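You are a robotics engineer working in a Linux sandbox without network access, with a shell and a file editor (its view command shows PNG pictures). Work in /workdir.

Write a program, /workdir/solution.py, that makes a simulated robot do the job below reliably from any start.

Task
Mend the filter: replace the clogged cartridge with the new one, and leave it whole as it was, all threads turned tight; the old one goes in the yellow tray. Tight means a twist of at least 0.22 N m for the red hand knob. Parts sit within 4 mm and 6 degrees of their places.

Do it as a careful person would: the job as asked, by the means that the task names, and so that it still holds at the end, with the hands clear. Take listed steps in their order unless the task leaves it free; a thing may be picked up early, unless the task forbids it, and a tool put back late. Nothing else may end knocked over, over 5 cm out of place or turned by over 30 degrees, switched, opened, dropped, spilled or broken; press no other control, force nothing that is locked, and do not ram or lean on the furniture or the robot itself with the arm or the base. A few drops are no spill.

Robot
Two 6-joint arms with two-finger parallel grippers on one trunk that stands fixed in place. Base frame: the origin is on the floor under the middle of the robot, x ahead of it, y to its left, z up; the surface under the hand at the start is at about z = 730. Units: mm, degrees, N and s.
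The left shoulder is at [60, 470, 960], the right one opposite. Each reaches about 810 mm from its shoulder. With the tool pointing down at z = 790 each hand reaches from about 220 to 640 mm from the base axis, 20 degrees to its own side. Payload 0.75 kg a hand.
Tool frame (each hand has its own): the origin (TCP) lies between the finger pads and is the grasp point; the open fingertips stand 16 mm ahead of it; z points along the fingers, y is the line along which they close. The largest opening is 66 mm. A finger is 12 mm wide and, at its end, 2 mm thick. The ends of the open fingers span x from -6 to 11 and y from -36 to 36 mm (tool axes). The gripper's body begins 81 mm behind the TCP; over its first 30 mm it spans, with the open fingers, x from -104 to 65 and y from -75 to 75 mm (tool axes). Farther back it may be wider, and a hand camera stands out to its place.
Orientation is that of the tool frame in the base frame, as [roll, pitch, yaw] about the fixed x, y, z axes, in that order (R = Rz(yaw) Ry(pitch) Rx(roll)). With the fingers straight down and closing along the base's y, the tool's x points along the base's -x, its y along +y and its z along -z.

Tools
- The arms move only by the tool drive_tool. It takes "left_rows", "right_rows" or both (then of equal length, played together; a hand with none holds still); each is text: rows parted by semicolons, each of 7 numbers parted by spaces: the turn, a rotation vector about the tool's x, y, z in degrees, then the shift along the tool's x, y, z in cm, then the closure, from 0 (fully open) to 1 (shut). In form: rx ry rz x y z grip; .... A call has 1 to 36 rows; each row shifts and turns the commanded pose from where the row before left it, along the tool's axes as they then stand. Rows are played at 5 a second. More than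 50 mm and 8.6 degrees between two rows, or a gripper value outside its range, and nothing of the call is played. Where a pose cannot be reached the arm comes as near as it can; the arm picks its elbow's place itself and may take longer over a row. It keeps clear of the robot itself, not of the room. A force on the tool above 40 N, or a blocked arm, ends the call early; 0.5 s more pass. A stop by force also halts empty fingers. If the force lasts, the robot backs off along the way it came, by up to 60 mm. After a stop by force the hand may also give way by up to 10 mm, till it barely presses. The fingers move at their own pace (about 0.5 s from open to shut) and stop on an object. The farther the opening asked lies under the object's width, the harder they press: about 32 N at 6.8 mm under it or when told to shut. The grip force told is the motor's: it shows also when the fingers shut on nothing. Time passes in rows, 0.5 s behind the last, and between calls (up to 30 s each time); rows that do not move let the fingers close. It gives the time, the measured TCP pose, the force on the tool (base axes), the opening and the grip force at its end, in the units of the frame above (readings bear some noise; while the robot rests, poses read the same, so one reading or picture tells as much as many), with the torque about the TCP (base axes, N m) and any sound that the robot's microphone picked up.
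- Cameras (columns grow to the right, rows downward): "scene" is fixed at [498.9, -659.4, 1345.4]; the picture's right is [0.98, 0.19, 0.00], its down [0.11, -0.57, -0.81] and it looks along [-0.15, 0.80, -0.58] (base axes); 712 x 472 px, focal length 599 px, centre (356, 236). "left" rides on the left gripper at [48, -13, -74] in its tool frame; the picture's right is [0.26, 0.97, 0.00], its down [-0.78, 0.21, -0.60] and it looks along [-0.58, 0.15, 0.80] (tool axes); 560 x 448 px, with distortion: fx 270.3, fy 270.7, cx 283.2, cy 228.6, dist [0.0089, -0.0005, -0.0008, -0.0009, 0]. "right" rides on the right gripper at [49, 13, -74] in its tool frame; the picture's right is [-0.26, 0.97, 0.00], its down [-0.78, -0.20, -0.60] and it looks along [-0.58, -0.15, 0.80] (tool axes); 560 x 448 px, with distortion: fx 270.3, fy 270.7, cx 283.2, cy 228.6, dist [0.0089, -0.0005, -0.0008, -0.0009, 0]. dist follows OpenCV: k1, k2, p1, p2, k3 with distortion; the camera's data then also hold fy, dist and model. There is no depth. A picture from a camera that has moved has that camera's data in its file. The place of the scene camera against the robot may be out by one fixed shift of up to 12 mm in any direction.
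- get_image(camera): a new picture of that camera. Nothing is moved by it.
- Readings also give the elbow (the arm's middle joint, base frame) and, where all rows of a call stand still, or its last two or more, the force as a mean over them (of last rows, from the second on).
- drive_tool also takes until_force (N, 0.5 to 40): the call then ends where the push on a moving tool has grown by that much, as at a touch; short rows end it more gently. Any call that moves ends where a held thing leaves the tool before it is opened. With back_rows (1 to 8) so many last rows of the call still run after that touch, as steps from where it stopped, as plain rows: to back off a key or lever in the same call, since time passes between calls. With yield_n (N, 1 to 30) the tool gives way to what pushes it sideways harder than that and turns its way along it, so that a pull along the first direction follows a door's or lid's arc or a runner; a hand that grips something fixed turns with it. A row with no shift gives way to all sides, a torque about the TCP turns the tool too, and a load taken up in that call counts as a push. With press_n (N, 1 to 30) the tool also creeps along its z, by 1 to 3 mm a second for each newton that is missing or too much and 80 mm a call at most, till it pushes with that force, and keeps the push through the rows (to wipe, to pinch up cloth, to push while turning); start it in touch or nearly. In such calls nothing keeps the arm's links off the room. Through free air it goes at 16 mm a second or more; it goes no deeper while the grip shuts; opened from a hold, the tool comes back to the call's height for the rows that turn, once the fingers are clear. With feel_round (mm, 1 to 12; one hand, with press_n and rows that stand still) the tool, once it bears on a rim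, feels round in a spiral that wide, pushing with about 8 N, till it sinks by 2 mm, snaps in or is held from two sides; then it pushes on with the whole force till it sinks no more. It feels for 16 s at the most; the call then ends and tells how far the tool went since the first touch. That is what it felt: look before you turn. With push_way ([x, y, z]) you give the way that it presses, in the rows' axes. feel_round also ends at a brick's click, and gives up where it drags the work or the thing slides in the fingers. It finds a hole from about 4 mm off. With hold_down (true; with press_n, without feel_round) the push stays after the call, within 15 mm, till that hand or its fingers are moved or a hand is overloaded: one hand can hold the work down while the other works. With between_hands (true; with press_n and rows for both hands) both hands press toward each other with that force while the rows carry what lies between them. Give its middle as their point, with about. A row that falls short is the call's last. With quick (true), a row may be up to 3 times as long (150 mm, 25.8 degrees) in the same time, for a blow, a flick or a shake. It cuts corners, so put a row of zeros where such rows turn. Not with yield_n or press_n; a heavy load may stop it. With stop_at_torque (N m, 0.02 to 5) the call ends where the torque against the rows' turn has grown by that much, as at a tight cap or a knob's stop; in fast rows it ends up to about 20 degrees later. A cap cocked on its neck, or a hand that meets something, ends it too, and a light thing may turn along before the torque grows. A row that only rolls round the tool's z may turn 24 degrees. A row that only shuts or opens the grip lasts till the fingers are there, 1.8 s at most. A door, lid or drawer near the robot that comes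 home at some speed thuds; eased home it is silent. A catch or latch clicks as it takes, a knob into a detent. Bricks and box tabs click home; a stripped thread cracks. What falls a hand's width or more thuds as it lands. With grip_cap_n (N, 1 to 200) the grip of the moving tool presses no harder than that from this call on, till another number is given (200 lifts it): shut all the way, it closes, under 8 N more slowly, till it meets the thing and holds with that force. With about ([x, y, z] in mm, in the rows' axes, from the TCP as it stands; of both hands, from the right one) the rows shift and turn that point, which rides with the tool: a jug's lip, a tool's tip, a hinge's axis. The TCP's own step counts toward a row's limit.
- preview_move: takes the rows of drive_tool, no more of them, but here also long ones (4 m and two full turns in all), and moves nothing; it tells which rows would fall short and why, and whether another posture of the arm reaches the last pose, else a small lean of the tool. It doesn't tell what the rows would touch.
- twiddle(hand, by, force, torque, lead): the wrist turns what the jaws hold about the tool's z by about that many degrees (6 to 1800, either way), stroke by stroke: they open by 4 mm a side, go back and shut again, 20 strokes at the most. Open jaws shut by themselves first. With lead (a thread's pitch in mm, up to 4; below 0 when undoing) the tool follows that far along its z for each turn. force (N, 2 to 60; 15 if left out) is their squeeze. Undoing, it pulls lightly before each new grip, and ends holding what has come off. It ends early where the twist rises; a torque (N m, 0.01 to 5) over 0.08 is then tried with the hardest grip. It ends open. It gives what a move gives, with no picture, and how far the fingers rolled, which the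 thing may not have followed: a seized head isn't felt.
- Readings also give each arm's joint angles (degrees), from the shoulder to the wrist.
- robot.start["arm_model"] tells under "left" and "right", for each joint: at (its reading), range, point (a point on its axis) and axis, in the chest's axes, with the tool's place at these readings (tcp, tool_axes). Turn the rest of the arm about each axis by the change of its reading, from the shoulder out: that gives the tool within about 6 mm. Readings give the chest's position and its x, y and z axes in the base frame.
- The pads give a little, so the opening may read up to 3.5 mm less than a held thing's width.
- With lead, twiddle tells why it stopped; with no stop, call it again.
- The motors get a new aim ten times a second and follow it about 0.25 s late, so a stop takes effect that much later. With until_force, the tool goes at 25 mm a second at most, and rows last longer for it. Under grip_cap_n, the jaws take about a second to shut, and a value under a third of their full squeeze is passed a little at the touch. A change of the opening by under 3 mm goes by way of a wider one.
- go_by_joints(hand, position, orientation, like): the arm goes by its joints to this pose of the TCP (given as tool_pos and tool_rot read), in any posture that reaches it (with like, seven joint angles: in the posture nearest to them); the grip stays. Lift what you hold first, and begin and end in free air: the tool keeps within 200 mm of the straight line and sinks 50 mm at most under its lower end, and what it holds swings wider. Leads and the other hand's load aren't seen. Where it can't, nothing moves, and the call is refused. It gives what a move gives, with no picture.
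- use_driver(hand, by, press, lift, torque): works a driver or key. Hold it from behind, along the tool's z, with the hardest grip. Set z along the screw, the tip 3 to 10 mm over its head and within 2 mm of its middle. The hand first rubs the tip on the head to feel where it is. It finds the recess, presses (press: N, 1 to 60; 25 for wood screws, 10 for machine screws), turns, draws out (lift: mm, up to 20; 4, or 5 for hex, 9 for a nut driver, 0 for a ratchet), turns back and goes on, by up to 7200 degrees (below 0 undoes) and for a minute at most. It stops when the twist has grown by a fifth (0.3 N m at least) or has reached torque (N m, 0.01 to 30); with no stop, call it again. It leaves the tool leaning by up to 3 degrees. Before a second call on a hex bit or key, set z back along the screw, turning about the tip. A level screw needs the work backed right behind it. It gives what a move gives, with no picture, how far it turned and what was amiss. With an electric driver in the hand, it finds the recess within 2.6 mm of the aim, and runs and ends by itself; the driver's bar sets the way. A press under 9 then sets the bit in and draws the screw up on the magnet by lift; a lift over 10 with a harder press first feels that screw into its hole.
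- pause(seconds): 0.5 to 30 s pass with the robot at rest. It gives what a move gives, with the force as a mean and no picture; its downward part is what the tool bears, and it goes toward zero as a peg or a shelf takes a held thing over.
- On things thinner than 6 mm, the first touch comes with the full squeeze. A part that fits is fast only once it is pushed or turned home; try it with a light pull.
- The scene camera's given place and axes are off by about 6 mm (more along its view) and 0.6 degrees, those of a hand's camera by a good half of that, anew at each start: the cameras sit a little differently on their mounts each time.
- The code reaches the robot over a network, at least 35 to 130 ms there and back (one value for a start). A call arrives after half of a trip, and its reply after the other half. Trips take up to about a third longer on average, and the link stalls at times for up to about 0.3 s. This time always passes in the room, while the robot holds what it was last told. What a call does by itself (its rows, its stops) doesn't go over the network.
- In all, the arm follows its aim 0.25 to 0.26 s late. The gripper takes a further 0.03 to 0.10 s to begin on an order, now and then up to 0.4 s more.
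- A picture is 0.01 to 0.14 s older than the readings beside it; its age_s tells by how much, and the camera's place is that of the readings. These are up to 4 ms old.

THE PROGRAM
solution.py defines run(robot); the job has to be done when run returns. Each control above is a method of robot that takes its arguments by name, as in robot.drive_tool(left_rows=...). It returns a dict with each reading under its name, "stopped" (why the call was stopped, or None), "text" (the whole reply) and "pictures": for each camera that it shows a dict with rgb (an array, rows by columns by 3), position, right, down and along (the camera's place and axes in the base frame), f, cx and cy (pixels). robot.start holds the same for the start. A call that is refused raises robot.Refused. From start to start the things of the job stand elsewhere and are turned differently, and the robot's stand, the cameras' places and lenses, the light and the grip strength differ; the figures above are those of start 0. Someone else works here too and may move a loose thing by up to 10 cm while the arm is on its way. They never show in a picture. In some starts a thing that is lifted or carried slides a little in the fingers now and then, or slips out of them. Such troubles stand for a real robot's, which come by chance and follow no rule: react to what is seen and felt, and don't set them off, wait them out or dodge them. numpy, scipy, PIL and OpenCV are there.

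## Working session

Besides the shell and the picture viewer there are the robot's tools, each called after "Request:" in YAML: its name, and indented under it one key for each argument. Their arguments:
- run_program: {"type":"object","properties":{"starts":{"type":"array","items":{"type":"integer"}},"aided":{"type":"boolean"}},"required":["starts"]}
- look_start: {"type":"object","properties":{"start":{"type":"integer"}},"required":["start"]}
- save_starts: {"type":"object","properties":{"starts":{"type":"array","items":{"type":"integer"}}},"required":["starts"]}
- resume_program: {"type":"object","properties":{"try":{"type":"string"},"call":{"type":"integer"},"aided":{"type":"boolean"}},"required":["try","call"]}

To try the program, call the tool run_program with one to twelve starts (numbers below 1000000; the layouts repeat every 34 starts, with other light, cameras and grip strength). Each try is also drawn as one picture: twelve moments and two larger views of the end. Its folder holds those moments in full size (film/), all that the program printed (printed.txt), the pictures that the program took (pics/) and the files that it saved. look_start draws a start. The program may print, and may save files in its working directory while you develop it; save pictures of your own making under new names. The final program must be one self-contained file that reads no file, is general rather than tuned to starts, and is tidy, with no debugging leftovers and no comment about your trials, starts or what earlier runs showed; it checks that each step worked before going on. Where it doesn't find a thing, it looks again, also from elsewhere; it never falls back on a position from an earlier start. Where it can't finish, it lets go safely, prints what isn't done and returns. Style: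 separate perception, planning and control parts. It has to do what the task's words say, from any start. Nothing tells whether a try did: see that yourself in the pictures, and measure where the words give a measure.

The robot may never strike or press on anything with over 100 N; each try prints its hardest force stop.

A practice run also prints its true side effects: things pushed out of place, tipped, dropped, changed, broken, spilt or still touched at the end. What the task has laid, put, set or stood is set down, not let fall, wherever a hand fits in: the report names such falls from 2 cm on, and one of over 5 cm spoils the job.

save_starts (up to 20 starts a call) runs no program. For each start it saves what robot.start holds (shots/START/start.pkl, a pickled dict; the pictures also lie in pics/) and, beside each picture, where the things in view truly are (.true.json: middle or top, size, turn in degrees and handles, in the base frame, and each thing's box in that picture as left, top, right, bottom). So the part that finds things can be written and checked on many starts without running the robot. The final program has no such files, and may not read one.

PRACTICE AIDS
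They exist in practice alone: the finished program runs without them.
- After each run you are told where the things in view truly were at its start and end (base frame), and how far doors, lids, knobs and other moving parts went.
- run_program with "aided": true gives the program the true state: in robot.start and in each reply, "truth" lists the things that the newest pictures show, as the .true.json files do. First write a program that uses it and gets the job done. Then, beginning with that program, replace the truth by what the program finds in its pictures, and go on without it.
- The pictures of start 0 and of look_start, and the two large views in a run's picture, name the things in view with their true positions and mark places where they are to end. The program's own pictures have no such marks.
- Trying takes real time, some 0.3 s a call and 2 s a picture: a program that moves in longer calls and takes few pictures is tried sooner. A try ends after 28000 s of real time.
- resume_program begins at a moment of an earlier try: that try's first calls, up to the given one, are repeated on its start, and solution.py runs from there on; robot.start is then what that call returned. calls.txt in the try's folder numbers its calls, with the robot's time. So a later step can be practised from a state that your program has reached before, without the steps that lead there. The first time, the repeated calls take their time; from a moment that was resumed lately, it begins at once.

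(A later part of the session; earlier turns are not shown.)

```bash
cd /workdir; wc -l src/*.py; cat src/a_head.py src/f_control.py
```

```text
  161 src/a_head.py
  268 src/b_vision.py
  104 src/c_models.py
  335 src/d_scene.py
  277 src/e_plan.py
  215 src/f_control.py
  475 src/g_job.py
 1835 total
"""Replace the clogged cartridge of the dust filter and close the filter again.

All places are given in the kit frame: its origin lies on the floor under the filter's
stud, x points across the board to the wall, y along the board to the tray, z up.
Units are mm, degrees, N and N m.
"""
from collections import namedtuple

import cv2
import numpy as np
from scipy.linalg import block_diag
from scipy.ndimage import gaussian_filter1d
from scipy.spatial.transform import Rotation

# ======================================================================================
# Geometry
# ======================================================================================

EX, EY, EZ = np.eye(3)
UPSIDE_DOWN = np.diag([-1.0, 1.0, -1.0])
SWIVEL, SHOULDER, ELBOW, FOREARM, WRIST, ROLL = range(6)


def vec(*values):
    return np.array(values, float)


def norm(v):
    return np.linalg.norm(v, axis=-1)


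def unit(v):
    v = np.asarray(v, float)
    return v / (norm(v)[..., None] + 1e-12)


def turn(rotvec):
    return Rotation.from_rotvec(np.asarray(rotvec, float), degrees=True).as_matrix()


def rotvec(matrix):
    return Rotation.from_matrix(matrix).as_rotvec(degrees=True)


def turn_onto(a, b):
    """The smallest rotation that takes direction a to direction b."""
    axis = np.cross(a, b)
    return turn(unit(axis) * np.degrees(np.arctan2(norm(axis), np.dot(a, b))))


def level(angle):
    """The level unit vector at this angle from x."""
    return vec(np.cos(np.radians(angle)), np.sin(np.radians(angle)), 0)


def bearing(v):
    return float(np.degrees(np.arctan2(v[1], v[0])))


def wrapped(angle, period=360):
    return (angle + period / 2) % period - period / 2


def angle_between(a, b):
    return float(np.degrees(np.arctan2(norm(np.cross(a, b)), np.dot(a, b))))


class Pose:
    """A rigid transform; `a @ b` chains two of them, `a(points)` maps points."""

    def __init__(self, p=(0, 0, 0), R=None):
        self.p = np.array(p, float)
        self.R = np.eye(3) if R is None else np.array(R, float)

    def __matmul__(self, other):
        return Pose(self.p + self.R @ other.p, self.R @ other.R)

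    def __call__(self, points):
        return np.asarray(points, float) @ self.R.T + self.p

    @property
    def axis(self):
        return self.R[:, 2]

    def inverse(self):
        return Pose(-self.R.T @ self.p, self.R.T)

    def shifted(self, step):
        return Pose(self.p + step, self.R)

    def nudged(self, twist):
        """Turned about its own origin by twist[:3] and shifted by twist[3:]."""
        return Pose(self.p + twist[3:6], turn(twist[:3]) @ self.R)

    def spun(self, angle):
        """Turned about its own z."""
        return Pose(self.p, self.R @ turn(angle * EZ))

    def twist_to(self, other):
        return np.r_[rotvec(other.R @ self.R.T), other.p - self.p]


class Kinematics:
    """One arm's six joints, from the robot's own arm model, in the base frame.

    On either arm the last joint's angle is counted so that it grows as a screw is undone.
    """

    def __init__(self, start, side):
        model = start["arm_model"][side]
        chest = Pose(start["chest position"], np.array(start["chest axes"]).T)
        tool_axes = Rotation.from_matrix(np.array(model["tool_axes"]).T).as_matrix()
        self.tool = chest @ Pose(model["tcp"], tool_axes)
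        self.joints = [i for i, (lo, hi) in enumerate(model["range"]) if hi > lo]
        axes = unit(np.array(model["axis"])[self.joints] @ chest.R.T)
        self.signs = np.r_[np.ones(ROLL), -np.sign(axes[ROLL] @ self.tool.axis)]
        self.axes = axes * self.signs[:, None]
        self.rest = self.angles(model["at"])
        self.limits = np.sort(np.array(model["range"], float)[self.joints] * self.signs[:, None])
        self.points = chest(model["point"])[self.joints]
        self.shoulder = self.points[SHOULDER]

    def angles(self, readings):
        return np.array(readings, float)[self.joints] * self.signs

    def chain(self, q):
        """The tool's pose, and each joint's axis and a point on it."""
        R, t, axes, points = np.eye(3), np.zeros(3), [], []
        for Q, axis, point in zip(turn(self.axes * (q - self.rest)[:, None]), self.axes, self.points):
            axes.append(R @ axis)
            points.append(R @ point + t)
            R, t = R @ Q, t + R @ (point - Q @ point)
        return Pose(t, R) @ self.tool, np.array(axes), np.array(points)

    def forward(self, q):
        return self.chain(q)[0]

    def velocities(self, q, point=(0, 0, 0)):
        """The tool's turn and the shift of a point in its frame for one degree of each joint."""
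        pose, axes, points = self.chain(q)
        return pose, np.vstack([axes.T, np.radians(np.cross(axes, pose(point) - points)).T])

    def inverse(self, goal, q):
        """The joint angles near q that come closest to the goal, and by how much they miss it."""
        weight, q = vec(4, 4, 4, 1, 1, 1), q.copy()
        pose, J = self.velocities(q)
        q[ROLL] += rotvec(goal.R @ (turn_onto(pose.axis, goal.axis) @ pose.R).T) @ J[:3, ROLL]
        for _ in range(40):
            pose, J = self.velocities(q)
            error, J = pose.twist_to(goal) * weight, J * weight[:, None]
            step = np.linalg.solve(J.T @ J + np.eye(6) * (0.01 + 0.01 * norm(error)), J.T @ error)
            q, before = q + step * min(1, 15 / (abs(step).max() + 1e-9)), q
            q[:ROLL] = np.clip(q[:ROLL], *self.limits[:ROLL].T)
            if abs(q - before).max() < 2e-3:
                break
        if q[WRIST] < 0:
            q[FOREARM:] = wrapped(q[FOREARM] + 180), -q[WRIST], q[ROLL] + 180
        q[ROLL] = wrapped(q[ROLL])
        return q, float(norm(error))


# ======================================================================================
# Control: one arm
# ======================================================================================

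JOINT_SAG = vec(0, -0.9, 0.2, 0, -0.2, 0)             # how far a joint at rest trails its aim
JOINT_SLACK = vec(0.1, 1.05, 0.36, 0.1, 0.17, 0.15)   # how much farther when it has to move
JOINT_DOUBT, TOOL_DOUBT = spread(1.5, 2, 3, 3.5, 3.5, 3.5), 6.0
KIT_DOUBT = spread(0.4, 0.4, 0.4, 15, 15, 2)
GRIP_FORCE, SQUEEZE = 32, 11            # the full force needs an opening this far under a part's width


class Slipped(Trouble):
    """The held part has left the fingers."""


class Arm:
    """Moves one hand to poses in the kit frame.

    Each joint's reading is off by a fixed angle, and the hand beyond that by a slowly changing
    turn and shift; every picture of the hand's camera refines both. Sag and friction are
    learnt and made up joint by joint.
    """

    def __init__(self, robot, side, scene):
        self.robot, self.side, self.scene = robot, side, scene
        self.kinematics = Kinematics(robot.start, side)
        self.sag, self.slack = JOINT_SAG.copy(), JOINT_SLACK.copy()
        self.opening = FULL_OPENING
        self.part = self.hold = None
        self._take(robot.start)
        self.place_kit(Pose())
        self.aim = self.looked_from = self.joints
        self.camera = HandCamera(self.read.inverse() @ Picture(robot.start["pictures"][side]).told)

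    def place_kit(self, kit):
        """Takes the kit frame to be roughly at this pose in the base frame."""
        shifts = self.kinematics.velocities(self.joints)[1][3:] / TOOL_DOUBT
        self.kit, self.offsets, self.error = kit, np.zeros(6), np.zeros(6)
        self.covariance = block_diag(np.linalg.inv(np.linalg.inv(JOINT_DOUBT) + shifts.T @ shifts), KIT_DOUBT)

    def _take(self, reply):
        def reading(name):
            return np.array(reply[f"{self.side}_{name}"], float)

        self.read = Pose(reading("tool_pos"), Rotation.from_euler("xyz", reading("tool_rot"), degrees=True).as_matrix())
        self.joints, _ = self.kinematics.inverse(self.read, self.kinematics.angles(reading("joint angles")))
        self.width, self.force, self.torque = float(reading("width")), reading("force"), reading("torque")

    def pose_at(self, q):
        """The tool's true pose in the kit frame at these readings."""
        return (self.kit.inverse() @ self.kinematics.forward(q + self.offsets)).nudged(self.error)

    def in_base(self, pose):
        return self.kit @ pose.nudged(-self.error)

    @property
    def pose(self):
        return self.pose_at(self.joints)

    @property
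    def held_pose(self):
        return self.pose @ self.hold

    @property
    def twist(self):
        """The torque that the held thing sets against being screwed in."""
        return float(-self.torque @ self.read.axis)

    def solve(self, pose, seed=None):
        """The joint angles for a pose and their miss; given a seed, the last joint stays on its side."""
        q, miss = self.kinematics.inverse(self.in_base(pose), (self.joints if seed is None else seed) + self.offsets)
        q -= self.offsets
        if seed is not None:
            q[ROLL] = seed[ROLL] + wrapped(q[ROLL] - seed[ROLL])
        q[ROLL] = np.clip(q[ROLL], -FULL_ROLL, FULL_ROLL)
        return q, miss

    def _play(self, steps, **options):
        """Plays rows, each a turn and a shift in mm along the tool's axes; tells whether they all ran."""
        closure = 1 - self.opening / FULL_OPENING
        for first in range(0, len(steps), 36):
            rows = "; ".join(" ".join(f"{value:.4f}" for value in (*step[:3], *(step[3:] / 10), closure))
                             for step in steps[first:first + 36])
            reply = self.robot.drive_tool(**{f"{self.side}_rows": rows}, **options)
            self._take(reply)
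            if reply["stopped"]:
                self.aim = self.joints
            elif "out of reach" in reply["text"]:
                self.aim = self.joints + self.sag
            if self.part and (self.width < self.opening + 3 or "left the tool" in reply["text"]):
                part, self.part = self.part, None
                part.pose = part.pose if part.fitted else self.pose @ self.hold
                raise Slipped(f"the {part.name} slipped out of the fingers")
            if reply["stopped"]:
                return False
        return True

    def _steps(self, aims):
        """The rows that lead through the joint aims."""
        steps = []
        for aim in aims:
            a, b = self.kinematics.forward(self.aim), self.kinematics.forward(aim)
            twist = a.twist_to(b)
            count = int(max(norm(twist[3:]) / 48, norm(twist[:3]) / 8.4)) + 1
            poses = [a.nudged(twist * k / count) for k in range(count + 1)]
            steps += [np.r_[rotvec(c.R.T @ d.R), c.R.T @ (d.p - c.p)] for c, d in zip(poses, poses[1:])]
            self.aim = aim
        return steps

    def follow(self, path, free=True, **options):
        """Drives through a list of joint angles. A free move ends with the joints eased off."""
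        start, reached, way, aims = self.joints, self.joints, np.zeros(6), []
        for q in path:
            moves = abs(q - reached) > 0.04
            way, reached = np.where(moves, np.sign(q - reached), way), np.where(moves, q, reached)
            aims.append(np.where(way != 0, reached + self.sag + way * self.slack, self.aim))
        aims += [aims[-1]] * 2 + [aims[-1] - way * self.slack] * free
        done = self._play(self._steps(aims), **options)
        if done and free:
            miss, far = (self.joints - reached) * abs(way), abs(reached - start) > 3
            self.sag = self.sag - np.where(far, 0.7, 0.45) * miss
            change = -np.where(far, 0.1, 0.2) * way * np.clip(miss, -0.6, 0.6)
            self.slack = np.clip(self.slack + change, 0.3 * JOINT_SLACK, 2.5 * JOINT_SLACK)
        return done

    def ease_off(self):
        """Ends any push or pull."""
        self._play(self._steps([self.joints + self.sag]))

    def travel(self, goal):
        if not self.follow(route(self.scene, self, goal)):
            raise Trouble("the arm was stopped on its way")

    def move(self, goal, speed=20, **options):
        return self.follow(straight_path(self, goal, speed), **options)

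    def settle(self, goal, point=(0, 0, 0), across=0.8, height=2.5):
        """Closes in on a nearby pose; the last millimetres of a point of the tool are left to the wrist."""
        for _ in range(6):
            off, q = goal(point) - self.pose(point), self.joints.copy()
            if norm(off[:2]) > 3 or abs(off[2]) > height or norm(self.pose.twist_to(goal)[:3]) > 1.2:
                q = self.solve(goal, q)[0]
            elif norm(off[:2]) > across:
                q[FOREARM:ROLL] += np.linalg.solve(self.kinematics.velocities(q, point)[1][3:5, FOREARM:ROLL], off[:2])
            else:
                break
            self.follow([q])

    def lifted(self, height, q=None):
        """The joint angles with the hand lifted by the shoulder alone, which keeps its aim best."""
        q = (self.joints if q is None else q).copy()
        q[SHOULDER] += height / self.kinematics.velocities(q)[1][5, SHOULDER]
        return q

    def above(self, goal, height):
        return self.pose_at(self.lifted(height, self.solve(goal, self.joints)[0]))

    def lift(self, height, **options):
        count = int(abs(height) / 4) + 1
        return self.follow([self.lifted(height * (k + 1) / count) for k in range(count)], **options)

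    def roll_to(self, angle, speed=23, **options):
        """Turns the last joint alone, `speed` degrees a row."""
        way = angle - self.aim[ROLL]
        count = int(abs(way) / speed) + 1
        self.aim = np.r_[self.aim[:ROLL], angle]
        return self._play([vec(0, 0, -way / count, 0, 0, 0)] * count + [np.zeros(6)], **options)

    def open(self, width=FULL_OPENING):
        if self.part:
            self.part.pose = self.held_pose
        self.part, self.opening = None, width
        if abs(self.width - width) > 1:
            self._play([np.zeros(6)] * 2)

    def grip(self, part):
        """Shuts the fingers on a part that lies between them; tells whether they met it."""
        width = 2 * part.head.radius - part.head.dent - 1
        self.opening = width - SQUEEZE
        self._play([np.zeros(6)] * 3, grip_cap_n=GRIP_FORCE)
        if abs(self.width - width) > 5:
            return False
        hold = self.pose.inverse() @ part.pose
        pivot = hold.inverse().p * EZ
        centred = Pose(hold(pivot) * (1, 0, 1), turn_onto(hold.axis, unit(hold.axis * (1, 0, 1))) @ hold.R)
        self.part, self.hold = part, centred @ Pose(-pivot)
        return True

    def look(self, data=None):
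        """Takes a picture, and corrects by it the poses of the hand, the pot and the held part."""
        picture = self.camera.prepare(data or self.robot.get_image(camera=self.side)["pictures"][self.side], self.width)
        if self.part:
            self.hold = self.camera.measure_hold(picture, self.part, self.hold) or self.hold
        drift = norm((self.joints - self.looked_from)[:ROLL]) / 20 + abs(self.joints - self.looked_from)[ROLL] / 400
        covariance = self.covariance + spread(*[0] * 6, *[0.06 + 0.3 * drift] * 3, *[0.2 + 1.0 * drift] * 3)
        effect = np.hstack([self.kinematics.velocities(self.joints + self.offsets)[1], np.eye(6)])
        prior = Estimate(self.pose, effect @ covariance @ effect.T)
        pot = Estimate(self.scene.pot, spread(0.01, 0.01, 1.5, 0.8, 0.8, 0.01))
        (tool, pot), (board, plate) = self.camera.locate(picture, prior, pot)
        picture.located = board.count + plate.count >= 28 and board.share > 0.35
        picture.board, picture.plate = board, plate
        if picture.located:
            gain = covariance @ effect.T @ np.linalg.inv(prior.covariance)
            self.offsets = self.offsets + gain[:6] @ prior.pose.twist_to(tool.pose)
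            self.error = self.error + self.pose.twist_to(tool.pose)
            self.covariance = covariance - gain @ (prior.covariance - tool.covariance) @ gain.T
            self.looked_from = self.joints
            if plate.count >= 12:
                self.scene.move_pot(pot.pose)
        picture.camera = self.pose @ self.camera.mount
        if picture.located:
            self.camera.balance(picture)
        return picture
```

```bash
cd /workdir; cat src/g_job.py
```

```text
# ======================================================================================
# Control: the job
# ======================================================================================

STAND_EDGE = vec(185, 0, 860)           # the upper front edge of the robot's base plate, base frame
PARKING = vec(300, 420, 1030)           # of the left hand, base frame
THREAD_LENGTH, LEAD_IN = 8.0, 3.0
PULL = 15.0                             # a lift that pulls with about as many N at what stays put
TIGHT, TIGHT_ENOUGH = 0.30, 0.25         # the twist aimed at, and the least that is accepted
STROKE_START, STROKE_END = 150.0, 165.0
RETRIES = 4
SURVEY = [vec(x, y, BOARD_Z) for y in (-220, -380, -60, 100, 260, 400) for x in (-80, 110)]
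SEEK = [np.zeros(3)] * 2 + [level(angle) for angle in (0, 120, 240, 60, 180, 300)]


class Job:
    """The steps of the repair. The near arm works at the pot; the other one passes cartridges on."""

    def __init__(self, robot):
        self.robot, self.scene = robot, Scene()
        self.arms = [Arm(robot, side, self.scene) for side in ("left", "right")]
        self.near, self.parked = None, []
        self.handled = None                 # the part that was last reached for

    # ---- looking ---------------------------------------------------------------------

    def find_kit(self):
        data = self.robot.start["pictures"]
        for shift in (vec(-30, 0, 30), vec(0, 40, 0), vec(0, -80, 0)):
            pictures = self.locate_hands(data)
            if all(picture.located for picture in pictures):
                break
            for arm in self.arms:
                arm.move(arm.pose.shifted(shift))
            data = {name: self.robot.get_image(camera=name)["pictures"][name] for name in ("left", "right", "scene")}
        else:
            raise Trouble("the kit's board is not to be seen")
        origin = self.arms[0].kit.p - np.mean([arm.error[3:] for arm in self.arms], axis=0) * (1, 1, 0)
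        for arm in self.arms:
            arm.kit, arm.error = Pose(origin), arm.error + np.r_[0, 0, 0, origin - arm.kit.p]
        self.scene.stand = STAND_EDGE - origin
        self.near = min(self.arms, key=lambda arm: norm(to_shoulder(arm, self.scene.pot.p)) + 20 * (arm.side == "left"))
        self.scene.find_tray(pictures[0])
        if not self.scene.find(pictures[1], self.scene.new):
            self.search(self.scene.new)

    def locate_hands(self, data):
        pictures = [arm.camera.prepare(data[arm.side], arm.width) for arm in self.arms]
        origin = locate_kit(pictures + [Picture(data["scene"])])
        for arm in self.arms:
            arm.place_kit(Pose(origin))
        return [arm.look(data[arm.side]) for arm in self.arms]

    def survey(self, first):
        """Pictures of the bench from above, beginning with those around a point."""
        targets = sorted(SURVEY, key=lambda target: norm(target - first))
        arms = sorted(self.arms, key=lambda arm: norm(to_shoulder(arm, first)) + 150 * (arm in self.parked))
        for group in ([first, *targets[:2]], targets[2:]):
            for arm, target in ((arm, target) for arm in arms for target in group if not arm.part):
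                plan = plan_view(self.scene, arm, target)
                if plan:
                    self.use(arm)
                    arm.travel(plan.pose)
                    picture = arm.look()
                    if picture.located:
                        yield picture

    def search(self, part):
        first = part.pose.p * (1, 1, 0) + (part.pose.p[2] if part.fitted else BOARD_Z) * EZ if part.pose else SURVEY[0]
        if not any(self.scene.find(picture, part) for picture in self.survey(first)):
            raise Trouble(f"the {part.name} is not to be seen")

    # ---- handling --------------------------------------------------------------------

    def park(self, arm):
        if arm not in self.parked:
            place = arm.kit.inverse()(PARKING * (1, 1 if arm.side == "left" else -1, 1))
            arm.travel(with_roll(arm, Pose(place, UPSIDE_DOWN), arm.joints[ROLL]))
            self.parked.append(arm)

    def use(self, arm):
        """Clears the bench for this arm."""
        self.park(self.arms[arm is self.arms[0]])
        self.parked = [other for other in self.parked if other is not arm]

    def pick(self, arm, part, plan):
        """Grips a part; tells whether it was still where the plan has it."""
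        self.use(arm)
        self.handled = part
        arm.open()
        expected = part.pose
        arm.travel(raised(plan.pose, hover_height(part, part.upright)))
        if not self.scene.find(arm.look(), part):
            self.search(part)
            return False
        if norm(part.pose.p - expected.p) > 15 or angle_between(part.pose.axis, expected.axis) > 15:
            return False
        arm.move(aligned(plan.pose, plan.hold, grasp_place(self.scene, arm, part), part.step), 12)
        self.scene.follow(arm.look(), part)
        self.close_on(arm, part, plan.hold)
        return True

    def close_on(self, arm, part, hold):
        goal = aligned(arm.pose, hold, grasp_place(self.scene, arm, part), part.step)
        if norm(goal.p - arm.pose.p) > 12:
            raise Trouble(f"the fingers did not get round the {part.name}")
        arm.settle(goal, across=1.5 if part.fitted else 2)
        if not arm.grip(part):
            raise Trouble(f"the fingers missed the {part.name}")

    def hover(self, arm, place):
        """Brings the held part over a place; gives the picture from there."""
        plan = plan_reach(self.scene, arm, arm.part, place, arm.hold, hover_height(arm.part))
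        if plan is None:
            raise Trouble(f"the place for the {arm.part.name} is out of reach")
        arm.travel(raised(plan.pose, hover_height(arm.part)))
        return arm.look()

    def set_down(self, arm, place):
        """Puts the part that hovers over a place down on it; gives the picture after letting go."""
        part = arm.part
        arm.move(aligned(arm.pose, arm.hold, place).shifted(-5 * EZ), 9, free=False)
        if arm.held_pose.p[2] > place.p[2] + 3:
            arm.lift(-min(arm.held_pose.p[2] - place.p[2] + 4, 10), free=False)
        if arm.held_pose.p[2] > place.p[2] + 10:
            raise Trouble(f"something is in the way of the {part.name}")
        self.release(arm)
        part.pose = Pose((*part.pose.p[:2], place.p[2]), part.pose.R)
        picture = arm.look()
        if not self.scene.find(picture, part) or (place.axis[2] > 0.9 and not part.upright):
            raise Trouble(f"the {part.name} does not stand where it was put")
        return picture

    def stand_aside(self, arm, takers=(), spared=()):
        """Stands the held part on a free place, from which the takers can grasp it too."""
        part = arm.part
        users = [(arm, arm.hold)] + [(taker, hold_for(part, part.lean)) for taker in takers]
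        place = free_spot(self.scene, part, users, spared)
        self.hover(arm, place)
        self.set_down(arm, place)

    def lay_aside(self, arm):
        """Lays the held part on its side so that it can be grasped from its top."""
        place = free_spot(self.scene, arm.part, [(arm, arm.hold), (arm, hold_for(arm.part, 55).shifted(8 * EZ))], tilt=90)
        self.hover(arm, place)
        self.set_down(arm, place)

    def release(self, arm):
        """Opens the fingers and lifts them off the part."""
        height = hover_height(arm.part) + 3 if arm.part else 40
        arm.open()
        arm.move(within_reach(arm, raised(arm.pose, height)))

    def lift_off(self, arm):
        """Lifts the held part clear of what it stands on, or of the stud."""
        part, on_stud = arm.part, self.scene.over_stud(arm.held_pose)
        height = self.scene.on_stud(OVER_STUD).p[2] - arm.held_pose.p[2] if on_stud else 30
        goal = arm.pose.shifted(max(height, 0) * EZ)
        arm.move(goal, 14, free=not on_stud)
        if arm.pose.p[2] < goal.p[2] - 8:
            arm.move(goal.shifted(8 * EZ))
        if arm.pose.p[2] < goal.p[2] - 10:
            raise Trouble(f"the {part.name} does not come up")
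        part.fitted = False

    def pass_on(self, part, taker):
        """Takes a loose part one step toward standing upright where the taker can grasp it."""
        arm = next((arm for arm in self.arms if arm.part is part), None)
        if arm is None:
            plans = {arm: plan_any_grasp(self.scene, arm, part) for arm in self.arms}
            if not any(plans.values()):
                raise Trouble(f"the {part.name} is out of reach")
            arm = min(filter(plans.get, self.arms), key=lambda arm: plans[arm].cost)
            if not self.pick(arm, part, plans[arm]):
                return
            self.lift_off(arm)
        if can_stand(arm.hold):
            self.stand_aside(arm, [taker])
        else:
            self.lay_aside(arm)

    def fetch(self, part, arm):
        """Ends with the part lifted in this arm's fingers, held so that it can be fitted."""
        for _ in range(8):
            if arm.part is part and angle_between(arm.hold.axis, hold_for(part, part.lean).axis) < 12:
                return
            plan = None if any(other.part is part for other in self.arms) else plan_grasp(self.scene, arm, part)
            if plan is None and part.fitted:
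                raise Trouble(f"the {part.name} is out of reach")
            if plan is None:
                self.pass_on(part, arm)
            elif self.pick(arm, part, plan):
                if part.fitted and part is self.scene.knob:
                    self.unscrew(arm)
                self.lift_off(arm)
        raise Trouble(f"the {part.name} could not be picked up")

    # ---- the stud --------------------------------------------------------------------

    def bring_over_stud(self, arm):
        part, scene = arm.part, self.scene
        for _ in range(3):
            over = slanted(scene, arm, part, scene.on_stud(OVER_STUD), part.bore)
            plan = plan_reach(scene, arm, part, Pose(scene.on_stud(part.seat).p, over.R), arm.hold, OVER_STUD - part.seat)
            if plan is None:
                raise Trouble("the stud is out of reach")
            pose = with_roll(arm, plan.pose, STROKE_END) if part is scene.knob else plan.pose
            arm.travel(aligned(pose, arm.hold, over))
            scene.find_pot(arm.look())
            if norm(scene.on_stud(OVER_STUD).p - over.p) < 10:
                return
        raise Trouble("the pot does not stay in its place")

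    def thread_on(self, arm, offset, across):
        """Lowers the held part on the stud's tip, aiming off by `offset`; gives how far it has sunk over it."""
        part, scene = arm.part, self.scene
        entry = (STUD_TOP - part.bore) * EZ

        def ready(stud):
            place = slanted(scene, arm, part, stud.shifted(entry + offset), part.bore)
            return arm.above(aligned(arm.pose, arm.hold, place), 5)

        if abs(arm.held_pose.p[2] - BOARD_Z - entry[2] - 5) > 3:
            arm.move(ready(scene.on_stud(0)), 12)
        arm.settle(ready(scene.find_stud(arm.look())), arm.hold(part.bore * EZ), across)
        arm.lift(BOARD_Z + entry[2] - 8 - arm.held_pose.p[2], free=False)
        return BOARD_Z + entry[2] - arm.held_pose.p[2]

    def draw_off(self, arm):
        """Lifts the held part just over the stud's tip."""
        arm.lift(BOARD_Z + STUD_TOP - arm.part.bore + 5 - arm.held_pose.p[2])

    def fit(self, part):
        """Puts the cartridge or the hood over the stud and down on its seat."""
        arm, scene = self.near, self.scene
        if part.fitted and abs(scene.rise(part)) < 3:
            return
        self.fetch(part, arm)
        self.bring_over_stud(arm)
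        for offset in SEEK:
            if self.thread_on(arm, 3 * offset, 1.2) > 3.5:
                break
            self.draw_off(arm)
        else:
            raise Trouble(f"the {part.name} does not go over the stud")
        for lean in (0, 2, -2):
            seat = scene.on_stud(part.seat - 4)
            arm.move(aligned(arm.pose, arm.hold, Pose(seat.p, turn(lean * arm.pose.R[:, 1]))), 10, free=False)
            if scene.rise(part, arm.held_pose) < 4:
                break
            arm.lift(10)
            arm.look()
        else:
            raise Trouble(f"the {part.name} does not go down on its seat")
        part.fitted = True
        self.release(arm)
        picture = arm.look()
        if not scene.find(picture, part) or not part.fitted or abs(scene.rise(part)) > 3:
            raise Trouble(f"the {part.name} does not sit right")
        scene.find_stud(picture)

    # ---- the knob's thread -----------------------------------------------------------

    def regrip(self, arm, roll):
        """Lets go of the knob on its stud, turns the hand to about this roll and grips again.

        Gives the twist that the empty hand reads after that turn: the friction of its joint.
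        """
        knob = self.scene.knob
        hold = hold_for(knob, 0)
        arm.open(52)
        arm.roll_to(arm.solve(aligned(with_roll(arm, arm.pose, roll), hold, knob.pose, knob.step))[0][ROLL])
        friction = arm.twist
        if not self.scene.find(arm.look(), knob) or not knob.fitted:
            raise Trouble("the knob is not to be seen on its stud")
        self.close_on(arm, knob, hold)
        return friction

    def comes_free(self, arm):
        """Pulls lightly at the knob."""
        before = self.scene.rise(arm.part, arm.held_pose)
        arm.lift(PULL, free=False)
        if self.scene.rise(arm.part, arm.held_pose) > min(before, THREAD_LENGTH) + PULL / 3:
            return True
        arm.ease_off()
        return False

    def unscrew(self, arm):
        knob = self.scene.knob
        for _ in range(14):
            if arm.joints[ROLL] > 0:
                self.regrip(arm, -STROKE_START)
            arm.roll_to(STROKE_END)
            if self.scene.rise(knob, arm.held_pose) > THREAD_LENGTH - 3 and self.comes_free(arm):
                return
        raise Trouble("the knob does not come off")

    def start_thread(self, arm):
        """Sets the held knob on the stud and gives it its first turn."""
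        self.bring_over_stud(arm)
        least = 0
        for offset in SEEK:
            sunk = self.thread_on(arm, 1.8 * offset, 0.7)
            least = min(least, sunk)
            if least + 1.3 < sunk < LEAD_IN + 2.5:
                arm.roll_to(-STROKE_END)
                if not self.comes_free(arm):
                    arm.part.fitted = True
                    return
            self.draw_off(arm)
            arm.roll_to(STROKE_END)
        self.lift_off(arm)
        self.stand_aside(arm)
        raise Trouble("the knob does not take the thread")

    def tighten(self, arm, friction):
        """Turns the seated knob on in small steps; tells whether it has become tight."""
        twists = [0.0]
        while len(twists) < 25 and arm.aim[ROLL] > 2 - FULL_ROLL:
            arm.roll_to(arm.aim[ROLL] - 2)
            twists.append(arm.twist - friction)
            if np.mean(twists[-2:]) > TIGHT or (len(twists) > 4 and max(twists) < 0.12):
                break
        means = np.convolve(twists, np.full(3, 1 / 3))
        return np.mean(twists[-2:]) > TIGHT or (len(twists) == 25 and means.max() > TIGHT_ENOUGH)

    def run_down(self, arm):
        """Turns the knob down its thread, stroke by stroke, and then tight."""
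        frictions, rises = [], []
        for _ in range(16):
            frictions.append(-self.regrip(arm, STROKE_START))
            rises.append(self.scene.rise(self.scene.knob))
            if len(rises) > 3 and rises[-1] > max(3, rises[-4] - 1):
                self.unscrew(arm)
                self.lift_off(arm)
                raise Trouble("the knob does not run down its thread")
            free = arm.roll_to(-STROKE_END, 23 if rises[-1] > 2.3 else 5, stop_at_torque=0.1)
            if not free and rises[-1] < 3 and self.tighten(arm, np.clip(np.mean(frictions), 0, 0.15)):
                return
        raise Trouble("the knob does not get tight")

    # ---- the steps -------------------------------------------------------------------

    def stand_up_new(self):
        """Stands a toppled new cartridge up while the mat is still clear, if it can be reached now."""
        new = self.scene.new
        for _ in range(5):
            if any(arm.part is new or (not new.upright and plan_any_grasp(self.scene, arm, new)) for arm in self.arms):
                self.pass_on(new, self.near)

    def spare_places(self, part):
        """The places that have to stay free when this part is put aside."""
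        scene, spared = self.scene, []
        if part is not scene.old and (self.near is not self.arms[0] or not plan_grasp(scene, self.near, scene.new)):
            users = [(arm, hold_for(scene.old, scene.old.lean)) for arm in self.arms]
            spared.append((scene.old, free_spot(scene, scene.old, users)))
        if part is scene.knob:
            spared.append((scene.hood, free_spot(scene, scene.hood, [(self.near, hold_for(scene.hood, scene.hood.lean))], spared)))
        return spared

    def take_off(self, part, takers=()):
        if part.fitted or self.near.part is part:
            self.fetch(part, self.near)
            self.stand_aside(self.near, takers, self.spare_places(part))

    def discard_old(self):
        old, scene, left = self.scene.old, self.scene, self.arms[0]
        if self.near is not left:
            self.take_off(old, [left])
        if left.part is old or not in_tray(old.middle, scene.tray, 15):
            self.fetch(old, left)
            for _ in range(3):
                place = Pose((*scene.tray.p[:2], TRAY_FLOOR))
                scene.find_tray(self.hover(left, place))
                if in_tray(place.p, scene.tray, old.radius + 15):
                    break
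            scene.find_tray(self.set_down(left, place))
        if not in_tray(old.middle, scene.tray, 15):
            raise Trouble("the old cartridge is not in the tray")

    def screw_on_knob(self):
        arm, scene, knob = self.near, self.scene, self.scene.knob
        if knob.fitted:
            plan = plan_grasp(scene, arm, knob)
            if plan is None or not self.pick(arm, knob, plan):
                raise Trouble("the knob could not be gripped")
            if self.comes_free(arm):
                self.lift_off(arm)
        if not knob.fitted:
            self.fetch(knob, arm)
            self.start_thread(arm)
        self.run_down(arm)
        self.release(arm)
        if not scene.find(arm.look(), knob) or not knob.fitted or scene.rise(knob) > 3:
            raise Trouble("the knob does not sit on the hood")

    def clear_hands(self):
        for arm in sorted(self.arms, key=lambda arm: arm is not self.near):
            self.park(arm)

    def steps(self):
        scene = self.scene
        return [
            ("find the kit", self.find_kit),
            ("stand up the new cartridge", self.stand_up_new),
            ("take off the knob", lambda: self.take_off(scene.knob)),
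            ("take off the hood", lambda: self.take_off(scene.hood)),
            ("put the old cartridge in the tray", self.discard_old),
            ("fit the new cartridge", lambda: self.fit(scene.new)),
            ("fit the hood", lambda: self.fit(scene.hood)),
            ("screw on the knob", self.screw_on_knob),
            ("clear the hands", self.clear_hands),
        ]

    # ---- when a step fails -----------------------------------------------------------

    def come_clear(self):
        """Ends all pushing, and lifts the hands, with any loose part in them, clear of the things."""
        for arm in self.arms:
            if arm not in self.parked:
                arm.ease_off()
                if arm.part and not arm.part.fitted:
                    self.lift_off(arm)
                else:
                    self.release(arm)

    def recover(self):
        """Gets ready to try a step again."""
        if self.near is None:
            return
        self.come_clear()
        part = self.handled
        for arm in self.arms:
            if arm not in self.parked:
                picture = arm.look()
                self.scene.find_pot(picture)
                if part and (arm.part is part or self.scene.find(picture, part)):
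                    part = None
        if part:
            self.search(part)

    def give_up(self):
        """Stands down what is held and clears the hands, as far as that works."""
        actions = [self.come_clear]
        actions += [lambda arm=arm: arm.part and self.stand_aside(arm) for arm in self.arms]
        actions += [lambda arm=arm: arm.part and self.lower_and_let_go(arm) for arm in self.arms]
        for action in [*actions, self.clear_hands] if self.near else []:
            attempt(self.robot, "letting go", action)

    def lower_and_let_go(self, arm):
        """Lowers the held part on whatever is under it and lets go."""
        arm.move(arm.pose.shifted((BENCH_Z - arm.held_pose.p[2]) * EZ), 5, until_force=12)
        self.release(arm)


def attempt(robot, name, *actions):
    """Does the actions one after another; tells whether they all worked."""
    try:
        for action in actions:
            action()
    except (Trouble, robot.Refused) as trouble:
        print(f"{name}: {trouble}")
        return False
    return True


def run(robot):
    job = Job(robot)
    steps = job.steps()
    for index, (name, step) in enumerate(steps):
        if not (attempt(robot, name, step) or any(attempt(robot, name, job.recover, step) for _ in range(RETRIES))):
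            job.give_up()
            print("Not done:", "; ".join(name for name, _ in steps[index:]))
            return
    print("The filter is mended and the old cartridge is in the tray.")
```

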